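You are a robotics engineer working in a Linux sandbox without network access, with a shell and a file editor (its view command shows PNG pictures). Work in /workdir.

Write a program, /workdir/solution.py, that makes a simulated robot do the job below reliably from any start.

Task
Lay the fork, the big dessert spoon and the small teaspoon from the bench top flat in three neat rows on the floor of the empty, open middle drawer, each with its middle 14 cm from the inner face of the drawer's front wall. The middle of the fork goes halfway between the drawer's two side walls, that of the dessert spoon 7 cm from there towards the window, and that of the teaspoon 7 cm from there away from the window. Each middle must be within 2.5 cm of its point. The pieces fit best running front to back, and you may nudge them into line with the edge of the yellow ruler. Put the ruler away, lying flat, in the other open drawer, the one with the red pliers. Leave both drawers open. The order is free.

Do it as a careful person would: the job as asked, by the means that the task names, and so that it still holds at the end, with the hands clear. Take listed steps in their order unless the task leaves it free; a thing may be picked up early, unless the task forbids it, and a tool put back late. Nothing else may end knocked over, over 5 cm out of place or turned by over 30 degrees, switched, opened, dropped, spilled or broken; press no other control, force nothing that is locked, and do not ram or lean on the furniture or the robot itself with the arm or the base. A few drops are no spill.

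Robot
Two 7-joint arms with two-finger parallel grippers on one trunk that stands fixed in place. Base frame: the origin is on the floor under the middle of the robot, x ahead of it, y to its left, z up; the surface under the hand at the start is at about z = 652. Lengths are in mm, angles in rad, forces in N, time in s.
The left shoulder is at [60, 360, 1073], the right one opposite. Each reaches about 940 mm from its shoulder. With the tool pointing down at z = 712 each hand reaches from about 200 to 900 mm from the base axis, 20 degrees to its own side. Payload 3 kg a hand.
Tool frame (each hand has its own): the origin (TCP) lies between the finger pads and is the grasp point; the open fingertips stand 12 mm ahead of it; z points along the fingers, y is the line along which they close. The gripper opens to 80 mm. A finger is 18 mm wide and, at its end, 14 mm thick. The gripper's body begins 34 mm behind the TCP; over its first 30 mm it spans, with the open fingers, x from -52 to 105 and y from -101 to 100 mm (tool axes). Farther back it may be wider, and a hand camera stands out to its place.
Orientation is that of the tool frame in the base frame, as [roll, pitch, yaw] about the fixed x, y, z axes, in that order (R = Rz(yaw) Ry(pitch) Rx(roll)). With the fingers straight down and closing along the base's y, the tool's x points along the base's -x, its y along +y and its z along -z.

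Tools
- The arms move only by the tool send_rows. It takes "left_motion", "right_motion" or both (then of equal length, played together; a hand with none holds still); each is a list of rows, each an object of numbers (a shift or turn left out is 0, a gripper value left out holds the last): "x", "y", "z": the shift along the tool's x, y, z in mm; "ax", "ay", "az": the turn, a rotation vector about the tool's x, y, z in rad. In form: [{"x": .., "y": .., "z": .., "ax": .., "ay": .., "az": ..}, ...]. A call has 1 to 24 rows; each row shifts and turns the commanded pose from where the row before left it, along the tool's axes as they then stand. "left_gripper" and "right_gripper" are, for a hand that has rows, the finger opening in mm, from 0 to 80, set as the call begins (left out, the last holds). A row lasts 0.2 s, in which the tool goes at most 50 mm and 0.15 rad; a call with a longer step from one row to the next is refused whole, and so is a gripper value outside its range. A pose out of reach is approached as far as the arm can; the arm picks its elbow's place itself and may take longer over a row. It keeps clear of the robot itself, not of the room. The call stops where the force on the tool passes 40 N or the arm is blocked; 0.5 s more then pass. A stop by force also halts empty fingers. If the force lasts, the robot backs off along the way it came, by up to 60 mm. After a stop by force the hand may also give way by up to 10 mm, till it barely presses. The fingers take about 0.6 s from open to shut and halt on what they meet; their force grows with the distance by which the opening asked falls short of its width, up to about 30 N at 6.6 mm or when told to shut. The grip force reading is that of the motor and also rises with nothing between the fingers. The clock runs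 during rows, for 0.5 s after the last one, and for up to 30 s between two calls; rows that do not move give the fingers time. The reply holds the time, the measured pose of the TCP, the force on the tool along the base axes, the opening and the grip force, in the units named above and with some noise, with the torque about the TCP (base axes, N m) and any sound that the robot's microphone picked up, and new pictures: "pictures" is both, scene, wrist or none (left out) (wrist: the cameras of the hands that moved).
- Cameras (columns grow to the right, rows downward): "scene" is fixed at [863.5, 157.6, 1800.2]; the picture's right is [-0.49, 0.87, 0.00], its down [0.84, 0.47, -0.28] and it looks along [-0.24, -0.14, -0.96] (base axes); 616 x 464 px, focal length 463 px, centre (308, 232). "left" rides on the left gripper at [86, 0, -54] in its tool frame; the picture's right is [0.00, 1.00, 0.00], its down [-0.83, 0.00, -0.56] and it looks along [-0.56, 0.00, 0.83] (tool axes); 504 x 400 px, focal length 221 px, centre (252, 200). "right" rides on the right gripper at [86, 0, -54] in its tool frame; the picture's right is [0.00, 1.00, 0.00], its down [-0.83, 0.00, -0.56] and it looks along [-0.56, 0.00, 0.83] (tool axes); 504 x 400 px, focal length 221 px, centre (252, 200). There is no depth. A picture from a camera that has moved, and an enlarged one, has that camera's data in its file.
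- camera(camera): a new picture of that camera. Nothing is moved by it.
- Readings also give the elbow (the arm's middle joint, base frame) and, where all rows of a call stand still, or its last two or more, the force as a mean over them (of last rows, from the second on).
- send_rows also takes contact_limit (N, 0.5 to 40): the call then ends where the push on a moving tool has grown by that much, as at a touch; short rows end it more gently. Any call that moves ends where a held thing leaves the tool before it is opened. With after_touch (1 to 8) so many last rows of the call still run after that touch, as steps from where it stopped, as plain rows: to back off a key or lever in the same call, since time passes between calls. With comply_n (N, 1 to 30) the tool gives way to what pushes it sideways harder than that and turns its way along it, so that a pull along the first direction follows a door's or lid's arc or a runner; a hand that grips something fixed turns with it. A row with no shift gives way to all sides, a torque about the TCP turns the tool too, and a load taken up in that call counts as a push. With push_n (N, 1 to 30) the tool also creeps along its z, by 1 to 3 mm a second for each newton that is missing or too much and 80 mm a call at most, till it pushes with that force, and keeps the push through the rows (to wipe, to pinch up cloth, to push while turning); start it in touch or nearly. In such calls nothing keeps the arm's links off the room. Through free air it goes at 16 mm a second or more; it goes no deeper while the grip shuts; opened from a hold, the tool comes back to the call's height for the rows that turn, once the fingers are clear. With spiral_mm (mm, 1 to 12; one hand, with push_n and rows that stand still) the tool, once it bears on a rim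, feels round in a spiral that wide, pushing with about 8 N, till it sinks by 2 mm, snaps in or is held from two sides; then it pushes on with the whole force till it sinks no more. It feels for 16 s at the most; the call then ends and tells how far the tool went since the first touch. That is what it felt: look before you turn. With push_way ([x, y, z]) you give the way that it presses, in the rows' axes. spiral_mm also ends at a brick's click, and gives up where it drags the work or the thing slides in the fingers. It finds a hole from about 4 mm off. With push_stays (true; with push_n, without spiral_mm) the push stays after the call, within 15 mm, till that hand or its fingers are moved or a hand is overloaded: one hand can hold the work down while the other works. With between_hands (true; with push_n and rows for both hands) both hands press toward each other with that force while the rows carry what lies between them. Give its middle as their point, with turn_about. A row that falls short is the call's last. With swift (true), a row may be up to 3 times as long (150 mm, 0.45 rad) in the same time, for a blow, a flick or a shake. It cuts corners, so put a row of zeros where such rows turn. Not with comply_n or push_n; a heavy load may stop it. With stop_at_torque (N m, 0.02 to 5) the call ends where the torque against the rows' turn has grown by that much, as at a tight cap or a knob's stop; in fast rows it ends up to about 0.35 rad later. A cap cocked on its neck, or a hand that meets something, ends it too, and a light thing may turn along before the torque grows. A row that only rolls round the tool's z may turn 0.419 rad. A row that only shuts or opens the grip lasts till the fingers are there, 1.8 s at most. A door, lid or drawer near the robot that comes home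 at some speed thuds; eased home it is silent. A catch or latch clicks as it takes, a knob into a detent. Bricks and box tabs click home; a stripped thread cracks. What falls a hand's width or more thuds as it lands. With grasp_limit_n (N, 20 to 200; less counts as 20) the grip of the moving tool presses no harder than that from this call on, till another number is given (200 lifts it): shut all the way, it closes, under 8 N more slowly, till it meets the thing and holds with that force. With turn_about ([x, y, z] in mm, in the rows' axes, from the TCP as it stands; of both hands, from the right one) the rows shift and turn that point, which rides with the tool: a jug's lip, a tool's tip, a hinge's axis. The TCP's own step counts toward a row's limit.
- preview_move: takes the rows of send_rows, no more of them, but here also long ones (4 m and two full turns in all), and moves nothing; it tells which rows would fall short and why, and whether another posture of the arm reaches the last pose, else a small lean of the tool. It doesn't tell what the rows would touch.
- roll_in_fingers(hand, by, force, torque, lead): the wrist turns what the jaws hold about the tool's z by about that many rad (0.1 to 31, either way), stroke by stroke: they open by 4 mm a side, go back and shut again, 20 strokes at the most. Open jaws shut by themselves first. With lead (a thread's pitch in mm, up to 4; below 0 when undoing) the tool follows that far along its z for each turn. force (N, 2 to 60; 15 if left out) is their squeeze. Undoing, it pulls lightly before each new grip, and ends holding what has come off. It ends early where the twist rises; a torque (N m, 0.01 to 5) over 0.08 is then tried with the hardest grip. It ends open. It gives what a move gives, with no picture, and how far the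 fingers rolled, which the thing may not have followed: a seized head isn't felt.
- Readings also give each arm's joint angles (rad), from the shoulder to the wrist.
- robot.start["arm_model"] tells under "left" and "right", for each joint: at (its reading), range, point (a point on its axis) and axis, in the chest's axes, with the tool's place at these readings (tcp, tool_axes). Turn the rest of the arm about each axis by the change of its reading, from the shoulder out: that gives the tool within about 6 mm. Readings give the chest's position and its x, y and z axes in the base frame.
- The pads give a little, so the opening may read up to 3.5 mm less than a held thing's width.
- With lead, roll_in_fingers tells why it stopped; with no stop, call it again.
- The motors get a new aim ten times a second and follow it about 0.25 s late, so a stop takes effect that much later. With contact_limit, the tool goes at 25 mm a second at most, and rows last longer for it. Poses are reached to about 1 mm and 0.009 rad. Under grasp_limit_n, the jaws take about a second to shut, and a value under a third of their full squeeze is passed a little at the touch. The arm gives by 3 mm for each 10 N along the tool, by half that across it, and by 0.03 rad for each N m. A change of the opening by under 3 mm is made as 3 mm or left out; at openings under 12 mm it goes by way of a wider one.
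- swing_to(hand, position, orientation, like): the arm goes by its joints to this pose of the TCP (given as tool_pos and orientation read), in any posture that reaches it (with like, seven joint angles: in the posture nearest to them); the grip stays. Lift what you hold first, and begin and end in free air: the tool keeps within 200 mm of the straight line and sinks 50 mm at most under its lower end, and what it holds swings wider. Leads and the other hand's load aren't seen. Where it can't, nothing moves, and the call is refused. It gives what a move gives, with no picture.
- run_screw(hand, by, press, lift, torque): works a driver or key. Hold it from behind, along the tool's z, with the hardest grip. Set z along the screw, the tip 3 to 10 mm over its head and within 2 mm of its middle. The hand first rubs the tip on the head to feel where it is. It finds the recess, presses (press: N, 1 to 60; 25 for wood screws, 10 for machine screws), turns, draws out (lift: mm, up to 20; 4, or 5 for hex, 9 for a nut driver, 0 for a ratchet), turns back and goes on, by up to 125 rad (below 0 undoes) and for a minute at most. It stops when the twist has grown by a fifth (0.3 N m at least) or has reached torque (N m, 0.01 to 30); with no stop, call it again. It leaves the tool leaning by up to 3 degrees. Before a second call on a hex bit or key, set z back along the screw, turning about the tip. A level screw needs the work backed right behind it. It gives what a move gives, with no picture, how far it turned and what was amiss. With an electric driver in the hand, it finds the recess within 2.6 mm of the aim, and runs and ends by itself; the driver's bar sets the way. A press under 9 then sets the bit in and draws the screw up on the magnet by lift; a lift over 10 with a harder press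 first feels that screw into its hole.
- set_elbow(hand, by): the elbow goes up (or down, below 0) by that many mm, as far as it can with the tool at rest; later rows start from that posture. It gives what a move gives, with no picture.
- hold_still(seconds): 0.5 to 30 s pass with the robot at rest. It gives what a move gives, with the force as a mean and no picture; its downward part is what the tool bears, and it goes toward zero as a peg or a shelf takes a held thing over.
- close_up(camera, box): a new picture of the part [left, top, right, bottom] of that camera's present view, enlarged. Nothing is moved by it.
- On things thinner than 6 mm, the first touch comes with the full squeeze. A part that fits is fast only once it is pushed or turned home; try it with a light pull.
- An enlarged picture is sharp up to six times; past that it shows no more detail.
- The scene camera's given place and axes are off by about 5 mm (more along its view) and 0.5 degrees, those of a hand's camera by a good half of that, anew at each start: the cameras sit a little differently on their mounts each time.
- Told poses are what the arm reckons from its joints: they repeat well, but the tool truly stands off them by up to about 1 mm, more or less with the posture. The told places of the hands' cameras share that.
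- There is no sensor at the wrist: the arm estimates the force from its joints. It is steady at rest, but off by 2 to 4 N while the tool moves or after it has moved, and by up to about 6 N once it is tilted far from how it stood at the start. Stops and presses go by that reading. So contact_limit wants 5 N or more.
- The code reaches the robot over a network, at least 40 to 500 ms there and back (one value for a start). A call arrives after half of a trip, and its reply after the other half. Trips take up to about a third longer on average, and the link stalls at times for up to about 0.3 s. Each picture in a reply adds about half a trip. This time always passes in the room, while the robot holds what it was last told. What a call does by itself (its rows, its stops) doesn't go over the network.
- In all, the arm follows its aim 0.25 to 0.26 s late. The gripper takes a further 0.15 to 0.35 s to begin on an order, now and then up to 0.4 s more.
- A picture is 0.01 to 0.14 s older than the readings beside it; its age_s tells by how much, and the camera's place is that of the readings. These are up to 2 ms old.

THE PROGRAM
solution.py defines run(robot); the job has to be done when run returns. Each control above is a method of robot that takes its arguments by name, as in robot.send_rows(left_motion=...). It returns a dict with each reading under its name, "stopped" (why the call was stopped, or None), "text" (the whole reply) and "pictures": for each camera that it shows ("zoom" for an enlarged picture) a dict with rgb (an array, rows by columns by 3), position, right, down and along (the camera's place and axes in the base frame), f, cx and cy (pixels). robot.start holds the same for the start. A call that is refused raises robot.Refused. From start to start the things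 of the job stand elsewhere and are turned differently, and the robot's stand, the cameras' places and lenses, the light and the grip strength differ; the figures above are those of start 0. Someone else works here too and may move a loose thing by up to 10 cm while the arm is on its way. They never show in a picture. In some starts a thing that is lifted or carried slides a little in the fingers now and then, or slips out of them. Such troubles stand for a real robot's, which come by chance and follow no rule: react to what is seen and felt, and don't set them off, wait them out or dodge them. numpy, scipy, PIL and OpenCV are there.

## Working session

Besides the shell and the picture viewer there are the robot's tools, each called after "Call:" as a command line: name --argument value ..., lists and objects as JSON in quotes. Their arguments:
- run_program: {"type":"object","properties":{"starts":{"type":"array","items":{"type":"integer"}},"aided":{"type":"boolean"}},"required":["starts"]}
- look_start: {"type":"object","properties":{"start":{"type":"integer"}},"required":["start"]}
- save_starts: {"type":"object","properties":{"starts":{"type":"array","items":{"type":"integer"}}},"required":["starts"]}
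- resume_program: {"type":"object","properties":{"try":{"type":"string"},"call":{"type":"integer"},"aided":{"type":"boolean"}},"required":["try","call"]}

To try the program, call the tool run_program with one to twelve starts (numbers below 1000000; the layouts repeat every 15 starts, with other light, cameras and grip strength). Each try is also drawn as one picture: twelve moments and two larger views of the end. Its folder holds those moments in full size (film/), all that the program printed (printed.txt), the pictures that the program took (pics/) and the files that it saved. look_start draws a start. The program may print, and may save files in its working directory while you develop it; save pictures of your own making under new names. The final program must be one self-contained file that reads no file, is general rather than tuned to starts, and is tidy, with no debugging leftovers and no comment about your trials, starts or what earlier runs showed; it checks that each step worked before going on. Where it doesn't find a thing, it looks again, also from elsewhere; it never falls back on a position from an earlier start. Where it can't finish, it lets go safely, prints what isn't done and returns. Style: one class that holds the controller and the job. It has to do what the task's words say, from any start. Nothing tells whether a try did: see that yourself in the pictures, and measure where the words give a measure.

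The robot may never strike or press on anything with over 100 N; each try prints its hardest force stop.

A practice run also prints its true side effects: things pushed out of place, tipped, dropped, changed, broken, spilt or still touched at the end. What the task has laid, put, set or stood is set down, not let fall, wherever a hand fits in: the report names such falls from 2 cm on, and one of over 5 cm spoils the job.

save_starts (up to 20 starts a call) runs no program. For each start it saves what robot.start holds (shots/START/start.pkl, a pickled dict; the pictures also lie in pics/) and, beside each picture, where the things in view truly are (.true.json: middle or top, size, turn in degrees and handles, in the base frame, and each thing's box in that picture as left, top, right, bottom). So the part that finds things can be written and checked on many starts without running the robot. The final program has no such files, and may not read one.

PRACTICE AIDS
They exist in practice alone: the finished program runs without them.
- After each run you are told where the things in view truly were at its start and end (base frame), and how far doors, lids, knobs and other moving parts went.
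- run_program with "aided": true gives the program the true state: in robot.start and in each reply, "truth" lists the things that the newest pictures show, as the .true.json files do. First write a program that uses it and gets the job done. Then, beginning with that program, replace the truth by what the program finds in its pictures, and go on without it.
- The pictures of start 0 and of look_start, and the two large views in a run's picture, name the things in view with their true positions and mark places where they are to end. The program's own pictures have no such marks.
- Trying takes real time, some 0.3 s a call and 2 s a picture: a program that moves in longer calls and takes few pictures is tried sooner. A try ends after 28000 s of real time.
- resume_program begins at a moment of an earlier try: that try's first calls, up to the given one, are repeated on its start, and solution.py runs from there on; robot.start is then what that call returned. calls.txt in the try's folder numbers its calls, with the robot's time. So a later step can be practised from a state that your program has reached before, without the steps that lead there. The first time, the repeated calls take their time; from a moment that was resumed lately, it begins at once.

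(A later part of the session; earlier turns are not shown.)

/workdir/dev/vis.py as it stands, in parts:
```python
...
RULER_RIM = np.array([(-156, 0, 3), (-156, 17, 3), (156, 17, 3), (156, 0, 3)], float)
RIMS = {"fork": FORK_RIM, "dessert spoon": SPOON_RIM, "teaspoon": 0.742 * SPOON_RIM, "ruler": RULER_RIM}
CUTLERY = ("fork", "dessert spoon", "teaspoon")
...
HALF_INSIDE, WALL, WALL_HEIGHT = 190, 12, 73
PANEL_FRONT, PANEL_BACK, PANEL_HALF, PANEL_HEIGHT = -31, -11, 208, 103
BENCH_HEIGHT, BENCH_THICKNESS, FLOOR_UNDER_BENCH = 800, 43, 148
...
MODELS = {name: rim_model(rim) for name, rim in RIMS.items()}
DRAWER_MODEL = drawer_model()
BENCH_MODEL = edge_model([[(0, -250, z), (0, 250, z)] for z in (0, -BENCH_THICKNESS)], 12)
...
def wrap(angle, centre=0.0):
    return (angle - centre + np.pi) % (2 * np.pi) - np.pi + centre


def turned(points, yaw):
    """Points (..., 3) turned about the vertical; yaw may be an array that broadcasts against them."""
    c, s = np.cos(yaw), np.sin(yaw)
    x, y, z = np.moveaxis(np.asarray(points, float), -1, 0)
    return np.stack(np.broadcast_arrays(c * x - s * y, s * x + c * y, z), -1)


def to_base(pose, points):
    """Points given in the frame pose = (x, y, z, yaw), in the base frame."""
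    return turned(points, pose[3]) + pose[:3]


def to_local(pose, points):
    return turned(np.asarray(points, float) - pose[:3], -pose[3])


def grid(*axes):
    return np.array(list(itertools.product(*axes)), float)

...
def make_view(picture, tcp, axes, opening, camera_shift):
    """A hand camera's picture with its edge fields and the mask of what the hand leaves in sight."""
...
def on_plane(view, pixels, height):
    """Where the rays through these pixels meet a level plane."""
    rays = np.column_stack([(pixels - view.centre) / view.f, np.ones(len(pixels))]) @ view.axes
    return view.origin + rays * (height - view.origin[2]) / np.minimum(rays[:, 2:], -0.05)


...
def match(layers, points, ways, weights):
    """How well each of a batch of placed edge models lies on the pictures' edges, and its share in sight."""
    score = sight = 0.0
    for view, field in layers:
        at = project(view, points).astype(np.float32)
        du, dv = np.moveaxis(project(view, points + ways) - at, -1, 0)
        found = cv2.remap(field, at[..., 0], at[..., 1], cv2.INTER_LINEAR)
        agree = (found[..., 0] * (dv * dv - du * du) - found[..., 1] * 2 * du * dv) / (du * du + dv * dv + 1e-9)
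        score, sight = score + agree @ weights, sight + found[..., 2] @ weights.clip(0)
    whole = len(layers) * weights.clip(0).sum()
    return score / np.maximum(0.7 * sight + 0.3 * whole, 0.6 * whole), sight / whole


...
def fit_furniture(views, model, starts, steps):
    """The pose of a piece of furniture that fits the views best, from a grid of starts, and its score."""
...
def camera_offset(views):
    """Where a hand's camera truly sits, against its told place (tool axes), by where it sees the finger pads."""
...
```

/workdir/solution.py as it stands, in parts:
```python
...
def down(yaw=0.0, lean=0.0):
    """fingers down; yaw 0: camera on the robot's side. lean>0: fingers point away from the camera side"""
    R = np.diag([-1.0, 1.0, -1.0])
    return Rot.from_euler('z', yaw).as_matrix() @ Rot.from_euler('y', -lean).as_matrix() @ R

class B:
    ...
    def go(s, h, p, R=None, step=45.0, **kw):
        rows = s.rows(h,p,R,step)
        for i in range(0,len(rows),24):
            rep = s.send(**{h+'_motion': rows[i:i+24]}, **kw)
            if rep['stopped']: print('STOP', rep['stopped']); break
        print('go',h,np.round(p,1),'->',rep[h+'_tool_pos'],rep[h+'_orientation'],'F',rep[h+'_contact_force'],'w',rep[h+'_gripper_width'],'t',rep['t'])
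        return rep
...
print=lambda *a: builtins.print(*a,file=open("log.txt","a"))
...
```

View /tmp/a.png

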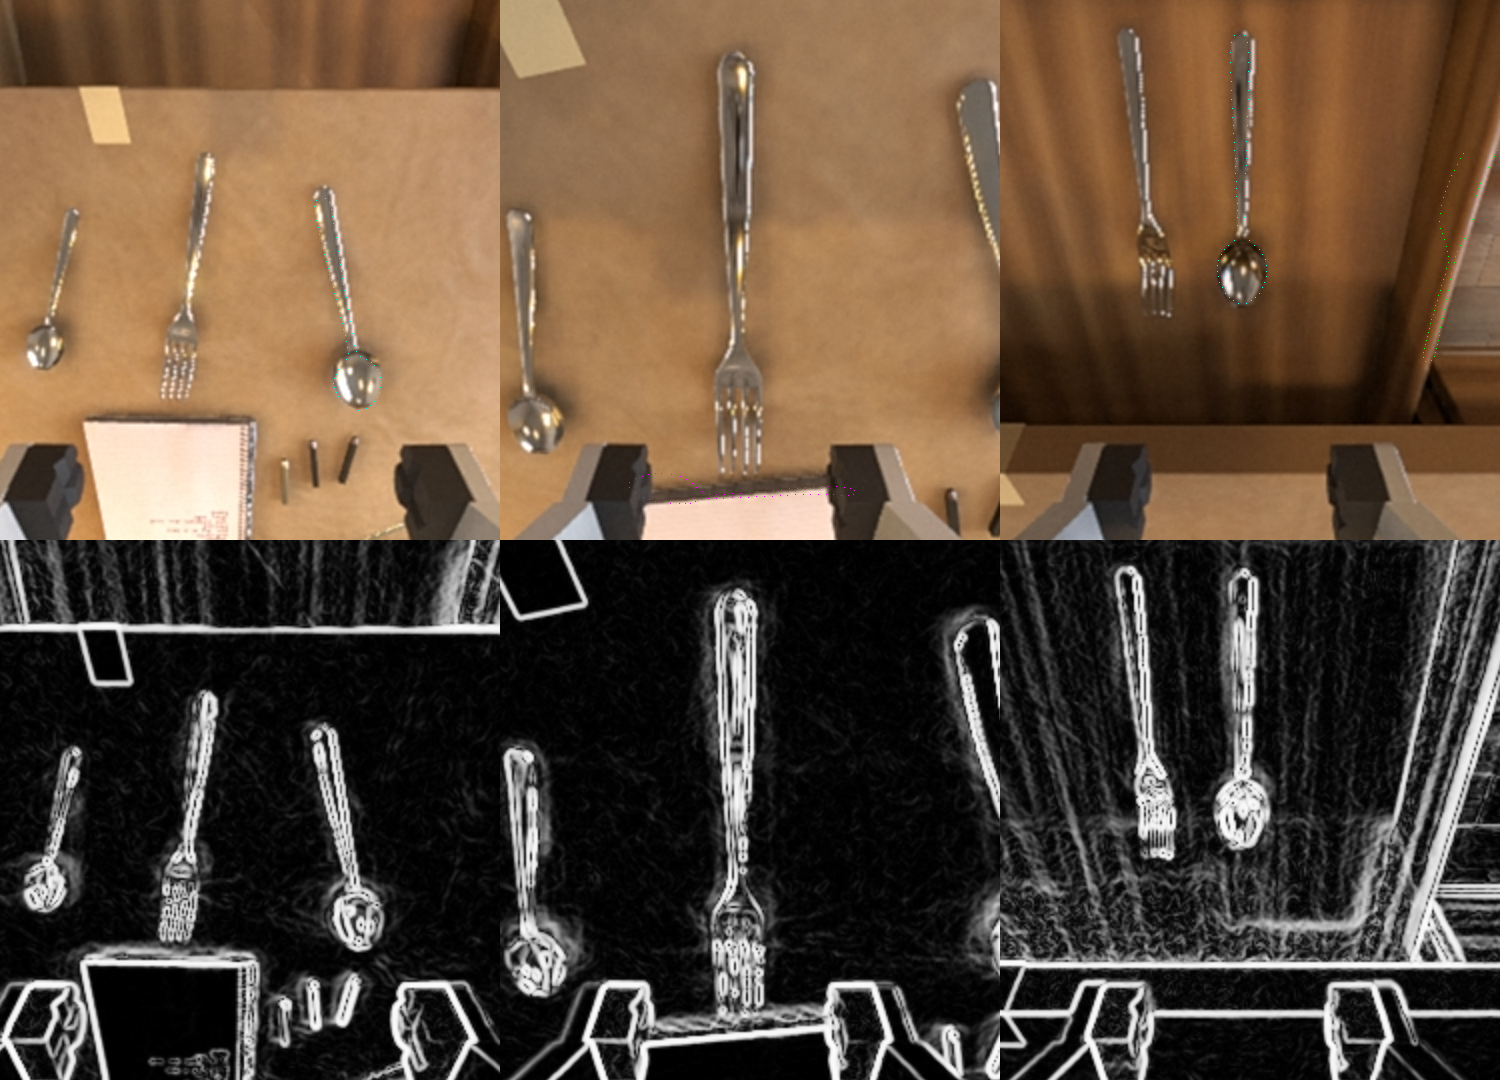

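```bash
cd /workdir/dev; cat > ctl.py <<'EOF'

# ---------------------------------------------------------------- the hand

TIP = 12.0                                     # the fingertips stand this far ahead of the TCP
SHOULDERS = {"left": np.array([60, 360, 1073]), "right": np.array([60, -360, 1073])}
WRIST_BACK, WRIST_SIDE, WRIST_REACH = 207, 88, 690
YAW_CENTRE, YAW_SPAN = {"left": -0.85, "right": 0.85}, 2.55
HAND_BODY = np.vstack([grid((-33, 33), (-101, 101), (-34, -100)), grid((-52, 105), (-30, 30), (-40, -100)),
                       grid((-50, 50), (-50, 50), (-250,))])

# ---------------------------------------------------------------- the job

FROM_FRONT = 140
ROWS = {"fork": 0, "dessert spoon": 70, "teaspoon": -70}   # towards the window, which is at the bench's left end
BALANCE = {"fork": -12, "dessert spoon": -8, "teaspoon": -6, "ruler": 0}
GRIP_SPAN = {"fork": (-84, 12), "dessert spoon": (-80, 22), "teaspoon": (-58, 14), "ruler": (-144, 144)}
HOVER, LOW, CARRY = 110, 40, 44                # heights of the TCP over a surface


def tool_axes(yaw, lean):
    """Fingers down, hand turned by yaw (0: camera on the robot's side), fingers leant away from the camera."""
    angles = np.stack(np.broadcast_arrays(yaw, -np.asarray(lean)), -1)
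    return Rotation.from_euler("ZY", angles).as_matrix() * [-1, 1, -1]


def in_reach(hand, poses):
    """Which hand poses (x, y, z, yaw, lean) the arm reaches with a bent elbow and room in its last joint."""
    fingers = tool_axes(poses[:, 3], poses[:, 4])[..., 2]
    arm = poses[:, :3] - WRIST_BACK * fingers - SHOULDERS[hand]
    along = (arm * fingers).sum(1)
    across = np.linalg.norm(arm - along[:, None] * fingers, axis=1) - WRIST_SIDE
    turn = wrap(poses[:, 3] - YAW_CENTRE[hand])
    return (np.hypot(along, across) < WRIST_REACH) & (np.abs(turn) < YAW_SPAN)


def rim_at(name, along):
    """Half width and height of a thing at places along it."""
    rim = RIMS[name][1:-1]
    return np.interp(along, rim[:, 0], rim[:, 1]), np.interp(along, rim[:, 0], rim[:, 2])


def outline(name):
    return MODELS[name].points[MODELS[name].weights > 0]


def box_gap(poses, half_length, half_width, points):
    """For level boxes about the poses: the distance to the nearest of the points, below 0 for one inside."""
    if not len(points):
        return np.full(len(poses), np.inf)
    local = np.abs(turned(points - poses[:, None, :3], -poses[:, 3:4]))
    return np.maximum(local[..., 0] - np.reshape(half_length, (-1, 1)),
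                      local[..., 1] - np.reshape(half_width, (-1, 1))).min(1)


class Job:
    def __init__(self, robot):
        self.robot = robot
        self.readings = dict(robot.start)
        self.camera_shift = {hand: np.zeros(3) for hand in SHOULDERS}
        self.bench = None
        self.drawers = {}
        self.things = {}
        self.goals = {}
        self.set_down = set()
        self.pliers = np.zeros((0, 3))

    def note(self, *a):
        pass

    # ------------------------------------------------------------ moving

    def frame(self, hand):
        return (np.array(self.readings[f"{hand}_tool_pos"], float),
                Rotation.from_euler("xyz", self.readings[f"{hand}_orientation"]).as_matrix())

    def pose(self, hand):
        tcp, axes = self.frame(hand)
        yaw = wrap(np.arctan2(-axes[0, 1], axes[1, 1]), YAW_CENTRE[hand])
        return np.array([*tcp, yaw, np.arctan2(turned(axes[:, 2], -yaw)[0], -axes[2, 2])])

    def width(self, hand):
        return self.readings[f"{hand}_gripper_width"]

    def send(self, hand, rows, **options):
        reply = self.robot.send_rows(**{f"{hand}_motion": rows}, **options)
        self.readings.update(reply)
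        return reply["stopped"]

    def move(self, hand, target, pace=45.0, **options):
        """Go straight to (x, y, z, yaw, lean), easing in and out. Tells whether the hand got there."""
        start, target = self.pose(hand), np.array(target, float)
        target[3] = wrap(target[3], YAW_CENTRE[hand])
        way = target - start
        count = int(np.ceil(1.25 * max(np.linalg.norm(way[:3]) / pace, np.hypot(*way[3:]) / 0.13, 0.1)))
        speed = np.minimum(1.0, 5 * np.minimum(np.arange(count) + 0.5, count - 0.5 - np.arange(count)) / count)
        tcp, axes = self.frame(hand)
        rows = []
        for stage in start + np.outer(np.cumsum(speed) / speed.sum(), way):
            next_axes = tool_axes(*stage[3:])
            step = [*(axes.T @ (stage[:3] - tcp)), *Rotation.from_matrix(axes.T @ next_axes).as_rotvec()]
            rows.append(dict(zip(("x", "y", "z", "ax", "ay", "az"), map(float, step))))
            tcp, axes = stage[:3], next_axes
        for first in range(0, count, 24):
            stopped = self.send(hand, rows[first:first + 24], **options)
            if stopped:
                self.note('stop', stopped[:70], self.pose(hand), target)
                return False
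        miss = self.pose(hand) - target
        if not (np.linalg.norm(miss[:3]) < 6 and np.hypot(*miss[3:]) < 0.05): self.note('MISS', miss, target)
        return np.linalg.norm(miss[:3]) < 6 and np.hypot(*miss[3:]) < 0.05

    def rise(self, hand, height, pace=45.0):
        target = self.pose(hand)
        if target[2] >= height - 3:
            return True
        target[2] = height
        return self.move(hand, target, pace)

    def travel(self, hand, target, opening=None):
        """Take the empty hand to a pose, over the top of the furniture unless the straight way is clear."""
        target = np.array(target, float)
        target[3] = wrap(target[3], YAW_CENTRE[hand])
        options = {} if opening is None else {f"{hand}_gripper": float(opening)}
        line = np.linspace(self.pose(hand), target, 20)
        low = line[:, 2] < self.bench[2] + CARRY
        if self.room(line, fingers=True).min() < 5:
            above = target.copy()
            above[2] = max(target[2], self.bench[2] + HOVER - 30)
            if not (self.rise(hand, self.bench[2] + HOVER - 30) and self.move(hand, above, **options)):
                return False
            if above[2] == target[2]:
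                return True
        return self.move(hand, target, **options)

    def set_jaws(self, hand, opening):
        self.send(hand, [{}] * 3, **{f"{hand}_gripper": float(opening)})
        return self.width(hand)

    def touch_down(self, hand, target, force=6):
        """Sink gently on the target's vertical until something is felt. Tells how far over the target that was."""
        deeper = np.array(target, float) - [0, 0, 7, 0, 0]
        for _ in range(3):
            before = self.pose(hand)[2]
            self.move(hand, deeper, pace=5, contact_limit=force)
            height = self.pose(hand)[2]
            if height < target[2] + 2.5 or before - height < 2:
                break
        return height - target[2]

    # ------------------------------------------------------------ room for the hand

    def room(self, poses, fingers=False):
        """How far the hand's body stays from the bench and the drawers at each pose."""
        shape = np.vstack([HAND_BODY, grid((-12, 12), (-55, 55), (TIP + 20,))]) if fingers else HAND_BODY
        points = poses[:, None, :3] + shape @ np.swapaxes(tool_axes(poses[:, 3], poses[:, 4]), 1, 2)
        return self.point_room(points).min(1)

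    def point_room(self, points):
        on_bench = to_local(self.bench, points)
        over_drawers = []
        for drawer in self.drawers.values():
            x, y, z = np.moveaxis(to_local(drawer, points), -1, 0)
            over_drawers.append(np.maximum(z - PANEL_HEIGHT, np.minimum(np.minimum(x, z), HALF_INSIDE - np.abs(y))))
        return np.minimum(np.maximum(-on_bench[..., 0], on_bench[..., 2]), np.max(over_drawers, axis=0))

    def neighbours(self, name, height):
        """Outline points of the other things that lie on the surface at this height."""
        points = np.vstack([self.pliers] + [to_base(pose, outline(other))
                                            for other, pose in self.things.items() if other != name])
        return points[np.abs(points[:, 2] - height) < 60]

    def plan_grasp(self, name, hand):
        """The best way to pinch a thing where it lies, clear of its neighbours and of the furniture, or None."""
        thing, flat = self.things[name], name == "ruler"
        first, last = GRIP_SPAN[name]
        step = 12 if flat else 4
        alongs = [s for s in BALANCE[name] + step * np.arange(-40, 40) if first <= s <= last]
        gaps = [(12, 12), (8, 8), (5, 5), (3, 3), (3, 9), (9, 3), (4, 22), (22, 4), (4, 40), (40, 4)]
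        table = grid(alongs, (0, np.pi), (0,) if flat else (0, -0.25, 0.25, -0.5, 0.5), (0, -0.17, 0.17, -0.3, 0.3, -0.45),
                     range(len(gaps)))
        along, flip, skew, lean, which = table.T
        left, right = np.array(gaps)[which.astype(int)].T
        half, height = rim_at(name, along)
        opening = 2 * (half + 9 * np.abs(np.sin(skew))) / np.cos(skew) + left + right
        yaw = wrap(thing[3] + flip + skew, YAW_CENTRE[hand])
        spot = to_base(thing, np.outer(along, [1, 0, 0])) + turned(np.outer((left - right) / 2, [0, 1, 0]), yaw)
        spot[:, 2] += TIP * np.cos(lean) + 9 * np.abs(np.sin(lean))
        spot -= turned(np.outer(5 * np.sin(lean), [1, 0, 0]), yaw)
        poses = np.column_stack([spot, yaw, lean])
        room = self.room(poses)
        good = (opening <= 80) & (room > 5) & in_reach(hand, poses) & in_reach(hand, poses + [0, 0, HOVER - TIP, 0, 0])
        facing_back = np.cos(yaw - self.bench[3]) < -0.05
        cost = (np.abs(along - BALANCE[name]) / (25 if flat else 12) + 8 * np.abs(skew) + 12 * np.abs(lean)
                + 8 / np.minimum(left, right) + np.abs(left - right) / 12 + np.maximum(0, 14 - room) / 3
                + (1.0 * facing_back if flat else 1.5 * (flip > 0) + 1.0 * facing_back))
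        ranked = np.flatnonzero(good)
        if not len(ranked):
            return None
        gap = box_gap(poses[ranked], 9 + 15 * np.abs(lean[ranked]), opening[ranked] / 2 + 14, self.neighbours(name, thing[2]))
        cost = np.where(gap > 1.5, cost[ranked] + 12 / np.maximum(gap, 1.5), np.inf)
        if not np.isfinite(cost.min()):
            return None
        k = ranked[cost.argmin()]
        return SimpleNamespace(pose=poses[k], opening=opening[k], along=along[k], flip=flip[k], width=2 * half[k],
                               lift=max(0.0, height[k] - 7.5), cost=cost.min(), gap=gap[cost.argmin()], skew=skew[k])

    def plan_set_down(self, name, hand, grasp, goal):
        """The hand pose that lays the held thing nearest to its goal with room for thing and hand, or None."""
        steps = np.array([0, -3, 3, -6, 6, -10, 10, -15, 15, -22, 22, -30, 30, -45, 45, -60, 60, -80, 80])
        table = grid(steps, steps, (0,), (0, np.pi))
        places = np.column_stack([to_base(goal, table[:, :3]), goal[3] + table[:, 3]])
        lean = grasp.pose[4]
        spot = places[:, :3] + turned([grasp.along, 0, 0], places[:, 3])
        spot[:, 2] += TIP * np.cos(lean) + 9 * abs(np.sin(lean))
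        yaw = wrap(places[:, 3] + grasp.flip, YAW_CENTRE[hand])
        spot -= turned([5 * np.sin(lean), 0, 0], yaw)
        poses = np.column_stack([spot, yaw, np.full(len(yaw), lean)])
        others = self.neighbours(name, goal[2])
        length, half = RIMS[name][:, :2].max(0)
        rim = turned(outline(name)[::3] * [1, 1, 0] + [0, 0, 30], places[:, 3:]) + places[:, None, :3]
        good = ((self.room(poses) > 8) & (self.point_room(rim).min(1) > 10) & in_reach(hand, poses)
                & (box_gap(places, length, half, others) > 4) & (box_gap(poses, 9, grasp.width / 2 + 21, others) > 2))
        turning = np.abs(yaw - self.pose(hand)[3]) if name == "ruler" else 10 * table[:, 3]
        cost = np.where(good, np.hypot(table[:, 0], table[:, 1]) + turning, np.inf)
        return poses[cost.argmin()] if good.any() else None

    # ------------------------------------------------------------ looking

    def picture(self, hand, region=None):
        """A view from the hand's camera, enlarged to the given points if there are any."""
        tcp, axes = self.frame(hand)
        if region is None:
            picture = self.robot.camera(camera=hand)["pictures"][hand]
        else:
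            lens = self.robot.start["pictures"][hand]
            rows, columns = lens["rgb"].shape[:2]
            seen = ((region - tcp) @ axes - CAMERA_PLACE) @ CAMERA_AXES.T
            pixels = [lens["cx"], lens["cy"]] + lens["f"] * seen[:, :2] / np.maximum(seen[:, 2:], 1)
            pixels = pixels.clip(0, [columns, rows])
            size = np.array([columns, rows]) * np.clip((np.ptp(pixels, axis=0) / [columns, rows]).max(), 0.4, 1)
            corner = ((pixels.min(0) + pixels.max(0) - size) / 2).clip(0, [columns, rows] - size)
            box = [int(round(v)) for v in (*corner, *(corner + size))]
            picture = self.robot.close_up(camera=hand, box=box)["pictures"]["zoom"]
        return picture, tcp, axes, self.width(hand)

    def view(self, hand, region=None):
        return make_view(*self.picture(hand, region), self.camera_shift[hand])

    def survey(self):
        """Calibrate the hand cameras, then find the bench's edge and both drawers."""
        stations = {"left": [(520, 270, 1010, 0, -0.3), (600, 170, 990, 0, -0.6)],
                    "right": [(520, -330, 1010, 0, -0.3), (600, -230, 990, 0, -0.6)]}
        shots = {hand: [] for hand in stations}
        for k in range(2):
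            for hand in ("right", "left"):
                self.move(hand, stations[hand][k], **{f"{hand}_gripper": 80})
                shots[hand].append(self.picture(hand))
        views = {}
        for hand in stations:
            self.camera_shift[hand], score = camera_offset([make_view(*shot, np.zeros(3)) for shot in shots[hand]])
            self.note('camera', hand, self.camera_shift[hand], score)
            views[hand] = [make_view(*shot, self.camera_shift[hand]) for shot in shots[hand]]
        self.bench, score = fit_furniture(views["left"] + views["right"], BENCH_MODEL,
                                          grid(np.arange(480, 800, 4), [0], [BENCH_HEIGHT], np.arange(-0.3, 0.31, 0.01)),
                                          (3, 0, 4, 0.005))
        self.note('bench', self.bench, score)
        for hand in stations:
            middle = stations[hand][1][1]
            starts = grid(np.arange(-400, -150, 5), middle + np.arange(-200, 201, 5), [-FLOOR_UNDER_BENCH])
            starts = np.column_stack([to_base(self.bench, starts), np.full(len(starts), self.bench[3])])
            self.drawers[hand], score = fit_furniture(views[hand], DRAWER_MODEL, starts, (3, 3, 0, 0))
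            self.note('drawer', hand, self.drawers[hand], score)
            pixels = np.argwhere(views[hand][1].red & (views[hand][1].clear > 0))[:, ::-1]
            red = on_plane(views[hand][1], pixels, self.drawers[hand][2] + 10)
            local = to_local(self.drawers[hand], red)
            red = red[(local[:, 0] > 0) & (local[:, 0] < 300) & (np.abs(local[:, 1]) < HALF_INSIDE)]
            self.note('red', hand, len(red))
            if len(red) > 60:
                self.pliers = red[::len(red) // 60]
        for name, side in ROWS.items():
            self.goals[name] = np.array([*to_base(self.drawers["left"], [FROM_FRONT, side, 0]), self.bench[3]])
        self.goals["ruler"] = np.array([*to_base(self.drawers["right"], [138, 0, 0]), self.bench[3] + np.pi / 2])

    def look_in_drawer(self, hand):
        drawer = self.drawers[hand]
        self.travel(hand, [*to_base(drawer, [190, 0, 270]), drawer[3], -0.45], 80)
        self.look(hand, to_base(drawer, grid((-5, 330), (-200, 200), (0,))))

    def look_on_bench(self, hand):
        y = to_local(self.bench, self.drawers[hand][:3])[1] + (0 if hand == "left" else 40)
        self.travel(hand, [*to_base(self.bench, [80, y, 240]), self.bench[3], -0.1], 80)
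        self.look(hand, to_base(self.bench, grid((-30, 330), (y - 300, y + 300), (0,))) if hand == "left" else None)

    # ------------------------------------------------------------ picking and laying

    def approach(self, name, hand):
        """Bring the open fingers just over a thing, looking anew on the way down. Gives the grasp, or None."""
        height = HOVER
        for _ in range(8):
            grasp = self.plan_grasp(name, hand) if name in self.things else None
            if grasp is None:
                return None
            self.note('grasp', name, height, vars(grasp))
            expected, target = self.things[name], grasp.pose + [0, 0, height - TIP, 0, 0]
            miss = self.pose(hand) - target
            if height == LOW and (np.hypot(*miss[:2]) > 15 or np.hypot(*miss[3:]) > 0.15):
                height = HOVER
                continue
            if not self.travel(hand, target, 80 if height == HOVER else grasp.opening):
                return None
            self.look(hand)
            if name not in self.things:
                return None
            shift = self.things[name] - expected
            if np.hypot(*shift[:2]) > 12 or abs(np.sin(shift[3])) > 0.1:
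                self.note('MOVED', shift)
                self.rise(hand, grasp.pose[2] + HOVER - TIP)
                height = HOVER
            elif height == HOVER:
                height = LOW
            else:
                final = self.plan_grasp(name, hand)
                if final is not None and np.hypot(*(final.pose - target)[:2]) < 15 and np.hypot(*(final.pose - target)[3:]) < 0.15:
                    return final
        return None

    def pick(self, name, hand):
        """Pinch a thing and lift it a little. Gives the grasp if the thing came along."""
        grasp = self.approach(name, hand)
        if grasp is None:
            return None
        self.move(hand, grasp.pose + [0, 0, LOW - TIP - 2, 0, 0], pace=10, **{f"{hand}_gripper": float(grasp.opening)})
        over = self.touch_down(hand, grasp.pose)
        self.note('touch', over, self.pose(hand) - grasp.pose)
        if over > 4:
            return None
        if grasp.lift > 1:
            self.move(hand, self.pose(hand) + [0, 0, grasp.lift, 0, 0], pace=5)
        width = self.set_jaws(hand, 0)
        self.note('closed', width, grasp.width, self.readings[f"{hand}_grip_force"])
        if not self.holds(hand, grasp) or width > grasp.width + 5:
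            self.set_jaws(hand, grasp.opening)
            return None
        surface = self.things.pop(name)[2]
        self.set_down.discard(name)
        self.rise(hand, surface + CARRY, pace=15)
        self.held(name, hand, 'lifted')
        return grasp if self.holds(hand, grasp) else None

    def holds(self, hand, grasp):
        return self.width(hand) > max(1.2, grasp.width - 5.5)

    def lay(self, name, hand, grasp, goal):
        """Carry the held thing low to its goal, set it down by touch and let go. Tells whether it got there."""
        target = self.plan_set_down(name, hand, grasp, goal)
        self.note('lay', target)
        if target is None:
            return False
        here, over = self.pose(hand), target + [0, 0, CARRY - TIP, 0, 0]
        stages = [over]
        if self.room(np.linspace(here, over, 20), fingers=True).min() < 5:
            top = self.bench[2] + CARRY
            start, end = to_local(self.bench, here[:3]), to_local(self.bench, over[:3])
            stages = [[*here[:2], top, *here[3:]], [*over[:2], top, *over[3:]], over]
            if start[0] > 0:
                stages[0] = [*to_base(self.bench, [min(start[0], 70), end[1], CARRY]), *over[3:]]
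        for k, stage in enumerate(stages):
            arrived = self.move(hand, stage, pace=30)
            self.held(name, hand, f'stage{k}')
            if not (arrived and self.holds(hand, grasp)):
                return False
        over = self.touch_down(hand, target + [0, 0, grasp.lift, 0, 0])
        self.note('set', over, self.width(hand))
        if self.holds(hand, grasp):
            self.set_down.add(name)
        self.set_jaws(hand, self.width(hand) + 14)
        self.rise(hand, goal[2] + HOVER)
        return True

    def is_done(self, name):
        if name not in self.things or name not in self.set_down:
            return False
        miss = to_local(self.goals[name], self.things[name][:3])
        askew = abs(np.sin(self.things[name][3] - self.goals[name][3]))
        return abs(miss[2]) < 20 and np.hypot(*miss[:2]) < (25 if name == "ruler" else 10) and askew < 0.1

    def put_away(self, names, hand):
        self.look_on_bench(hand)
        for _ in range(3 * len(names) + 2):
            if any(name not in self.things for name in names):
                self.look_in_drawer(hand)
            if any(name not in self.things for name in names):
                self.look_on_bench(hand)
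            waiting = [name for name in names if name in self.things and not self.is_done(name)]
            waiting.sort(key=lambda name: self.things[name][2])
            name = next((name for name in waiting if self.plan_grasp(name, hand) is not None), None)
            self.note('=====', name, waiting)
            if name is None:
                break
            grasp = self.pick(name, hand)
            if grasp is not None and not self.lay(name, hand, grasp, self.goals[name]):
                self.note('LOST', name)
            self.rise(hand, self.pose(hand)[2] + 30)

    def run(self):
        self.survey()
        self.move("right", [*to_base(self.drawers["right"], [150, -40, 350]), 0, 0])
        self.put_away(CUTLERY, "left")
        self.move("left", [*to_base(self.drawers["left"], [130, 80, 350]), 0, 0])
        self.put_away(("ruler",), "right")
EOF
cat >> vis.py <<'EOF'


CAMERA_PLACE = np.array([86, 0, -54])
CAMERA_AXES = np.array([[0, 1, 0], [-0.826, 0, -0.563], [-0.563, 0, 0.826]])
EOF
cat > aid1.py <<'EOF'

import pickle, traceback
np.set_printoptions(precision=2, suppress=True, linewidth=200)
class Tap:
    def __init__(s, r): s.r=r; s.start=r.start; s.Refused=r.Refused; s.T={}; s.seen=[]; s.upd(r.start)
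    def upd(s,rep):
        if 'truth' in rep:
            s.seen=[t['name'] for t in rep['truth']]
            for t in rep['truth']: s.T[t['name']]=t
        return rep
    def __getattr__(s,k): return lambda **kw: s.upd(getattr(s.r,k)(**kw))
class Dev(Job):
    def __init__(s,r):
        super().__init__(Tap(r)); s.data=[]; s.label='survey'; s.log=open('log.txt','w')
    def note(s,*a): print(f"{s.readings['t']:.0f}",*[round(float(x),2) if isinstance(x,(float,np.floating)) else ({k:np.round(v,2).tolist() for k,v in x.items()} if isinstance(x,dict) else x) for x in a],file=s.log,flush=True)
    def picture(s,hand,region=None):
        out=super().picture(hand,region); p=dict(out[0]); p['png']=cv2.imencode('.png',p.pop('rgb'))[1]
        s.data.append(dict(label=s.label,cam=hand,pic=p,truth=dict(s.robot.T),seen=list(s.robot.seen),pose={hand:out[1:]},shift=s.camera_shift[hand],bench=s.bench,drawers=dict(s.drawers),t=s.readings['t']))
        return out
    def tr(s,n):
        t=s.robot.T.get(n); return None if t is None else (t['centre'],t['yaw'],t['tilt'])
    def held(s,name,hand,label):
        s.label=f'held {name} {label}'; s.picture(hand); t=s.robot.T[name]; p=s.pose(hand)
        s.note('held',name,label,'rel',to_local(p[:4],t['centre']).round(0),'dyaw',round(np.degrees(wrap(np.radians(t['yaw'])-p[3]))),'tilt',t['tilt'],'w',s.width(hand),name in s.robot.seen)
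    def look(s,hand,region=None):
        s.label='look'; s.picture(hand,region)
        for n in (CUTLERY if hand=='left' else ('ruler',)):
            if n in s.robot.seen:
                t=s.robot.T[n]; new=np.array([*t['centre'][:2],800 if t['centre'][2]>780 else 652,np.radians(t['yaw'])])
                if n not in s.things or np.abs(new-s.things[n])[:2].max()>2: s.note('  see',n,s.tr(n))
                s.things[n]=new
def run(robot):
    j=Dev(robot)
    try: j.run()
    except Exception: j.note(traceback.format_exc()); print(traceback.format_exc()[-600:])
    pickle.dump(j.data,open('data.pkl','wb'))
EOF
cat vis.py ctl.py aid1.py > ../solution.py; python3 -m py_compile ../solution.py
```

```text
(no output)
```

Call:
run_program --starts '[3]' --aided true

```text
start 3: the program ran to its end; ended at 113 s after 99 calls; force stops 0; side effects: none; picture: runs/005_start3/film.png
truly, at the start (base frame, mm): fork middle [776.0, 142.0, 811.0], turned -10.0 degrees; silverware drawer inside top [540.0, 150.0, 652.0], turned -90.0 degrees; dessert spoon middle [763.0, 270.0, 809.0], turned 15.0 degrees; teaspoon middle [737.0, 56.0, 807.0], turned -20.0 degrees; ruler middle [774.0, -385.0, 801.0], turned -68.0 degrees; tool drawer inside top [540.0, -315.0, 652.0], turned -90.0 degrees; tool drawer middle [525.0, -315.0, 674.0], slid to 330.0 (shut 0.0, open 330.0); silverware drawer middle [525.0, 150.0, 674.0], slid to 330.0 (shut 0.0, open 330.0); punch lever middle [925.0, -510.0, 1048.0], turned to -0.0 degrees (shut 0.0, open 80.0); punch pin middle [900.0, -510.0, 873.0], slid to 0.0 (shut 0.0, open 16.0); steel dish middle [1039.0, -201.0, 814.0], turned -90.0 degrees; blue masking tape roll middle [1044.0, -192.0, 816.0], turned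 -90.0 degrees
truly, at the end (base frame, mm): fork middle [524.0, 154.0, 663.0], turned 0.0 degrees; silverware drawer inside top [540.0, 150.0, 652.0], turned -90.0 degrees; dessert spoon middle [523.0, 224.0, 661.0], turned 0.0 degrees; teaspoon middle [523.0, 83.0, 659.0], turned -1.0 degrees; ruler middle [519.0, -316.0, 653.0], turned -90.0 degrees; tool drawer inside top [540.0, -315.0, 652.0], turned -90.0 degrees; tool drawer middle [525.0, -315.0, 674.0], slid to 330.0 (shut 0.0, open 330.0); pliers middle [437.0, -222.0, 660.0], turned -86.0 degrees; silverware drawer middle [525.0, 150.0, 674.0], slid to 329.8 (shut 0.0, open 330.0); wall lamp switch middle [520.0, -655.0, 1125.0], turned to 25.0 degrees (shut -25.0, open 25.0); punch lever middle [925.0, -510.0, 1048.0], turned to -0.0 degrees (shut 0.0, open 80.0)
truly, parts that move: tool drawer slides from 0 (shut) to 330 (open) mm: 330 at the start, 330 to 330 on the way, 330 at the end; silverware drawer slides from 0 (shut) to 330 (open) mm: 330 at the start, 329.8 to 330 on the way, 329.8 at the end; punch lever turns from 0 (shut) to 80 (open) degrees: -0 at the start, -0 to -0 on the way, -0 at the end; punch pin slides from 0 (shut) to 16 (open) mm: 0 at the start, 0 to 0 on the way, 0 at the end; wall lamp switch turns from -25 (shut) to 25 (open) degrees: 25 at the start, 25 to 25 on the way, 25 at the end; silver blank length turns from 0 (shut) to 75 (open) degrees: 0 at the start, 0 to 0 on the way, 0 at the end; silver blank length turns from 0 (shut) to 75 (open) degrees: 0 at the start, 0 to 0 on the way, 0 at the end; silver blank length turns from 0 (shut) to 75 (open) degrees: 0 at the start, 0 to 0 on the way, 0 at the end
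```

```bash
cd /workdir; grep -vE " grasp |stop stopped in row . .left hand.: the force" runs/005_start3/log.txt | cut -c1-150
```

```text
6 camera left [ 1.5   1.75 -1.  ] 0.68
6 camera right [-2.75 -0.25  5.5 ] 0.75
6 bench [649.89   0.   798.48  -0.  ] 0.74
6 drawer left [382.67 154.25 650.48  -0.  ] 0.71
6 red left 0
6 drawer right [ 380.92 -314.86  650.48   -0.  ] 0.7
6 red right 608
11   see fork ([776.0, 142.0, 811.0], -10.0, 0)
11   see dessert spoon ([763.0, 270.0, 809.0], 15.0, 0)
11   see teaspoon ([737.0, 56.0, 807.0], -20.0, 0)
11 ===== fork ['fork', 'dessert spoon', 'teaspoon']
18 touch 0.4 [-0.08  0.22  0.4  -0.    0.  ]
19 closed 7.0 6.15 29.1
20 held fork lifted rel [12.  0. -2.] dyaw 0 tilt 0 w 7.0 True
20 lay [510.67 154.01 662.48  -0.     0.  ]
22 held fork stage0 rel [12. -0. -2.] dyaw 0 tilt 0 w 7.0 True
24 held fork stage1 rel [13. -0. -2.] dyaw 0 tilt 0 w 7.0 True
26 held fork stage2 rel [12. -0. -2.] dyaw 0 tilt 0 w 7.0 True
29 set 1.72 7.0
34   see fork ([524.0, 154.0, 663.0], 0.0, 0)
34 ===== dessert spoon ['dessert spoon', 'teaspoon']
41 touch 0.5 [ 0.23 -0.33  0.5   0.   -0.  ]
44 closed 6.9 6.62 29.1
45 held dessert spoon lifted rel [ 7.  1. -6.] dyaw 0 tilt 0 w 6.9 True
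45 lay [514.8  224.   662.48  -0.     0.  ]
46 held dessert spoon stage0 rel [ 7. -1. -6.] dyaw 0 tilt 0 w 6.9 True
49 held dessert spoon stage1 rel [ 8.  0. -6.] dyaw 0 tilt 0 w 6.9 True
51 held dessert spoon stage2 rel [ 8.  0. -6.] dyaw 0 tilt 0 w 6.9 True
53 set 1.47 6.9
58   see dessert spoon ([523.0, 224.0, 661.0], 0.0, 4)
58 ===== teaspoon ['teaspoon']
66 touch 0.5 [ 0.14  0.35  0.5   0.   -0.  ]
67 closed 5.5 4.92 28.6
68 held teaspoon lifted rel [ 6. -0. -5.] dyaw 0 tilt 0 w 5.5 True
68 lay [516.55  84.   662.48  -0.     0.  ]
70 held teaspoon stage0 rel [ 6. -0. -5.] dyaw -1 tilt 0 w 5.5 True
72 held teaspoon stage1 rel [ 6.  0. -5.] dyaw -1 tilt 0 w 5.5 True
74 held teaspoon stage2 rel [ 6. -1. -5.] dyaw 0 tilt 0 w 5.5 True
77 set 1.92 5.5
82   see teaspoon ([523.0, 83.0, 659.0], -1.0, 0)
82 ===== None []
86   see ruler ([774.0, -385.0, 801.0], -68.0, 0)
86 ===== ruler ['ruler']
94 stop stopped in row 8 (right hand): the force on the tool changed by as muc [ 774.4  -384.7   812.6    -1.19   -0.  ] [ 774.   -385.    805.     -1
94 touch 0.6 [ 0.4  0.3  0.6  0.  -0. ]
96 closed 32.9 34.0 28.7
97 held ruler lifted rel [  0.   0. -10.] dyaw 0 tilt 0 w 32.9 True
97 lay [ 518.92 -315.12  662.48   -1.57    0.  ]
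98 held ruler stage0 rel [ -0.   0. -11.] dyaw 0 tilt 0 w 32.9 True
101 held ruler stage1 rel [  1.   0. -11.] dyaw -1 tilt 0 w 32.9 True
103 held ruler stage2 rel [  1.  -1. -11.] dyaw -1 tilt 0 w 32.9 True
106 stop stopped in row 9 (right hand): the force on the tool changed by as muc [ 518.8  -315.6   664.3    -1.57   -0.  ] [ 518.92 -315.12  655.48   -
106 set 1.82 32.9
113   see ruler ([519.0, -316.0, 653.0], -90.0, 0)
113 ===== None []
```

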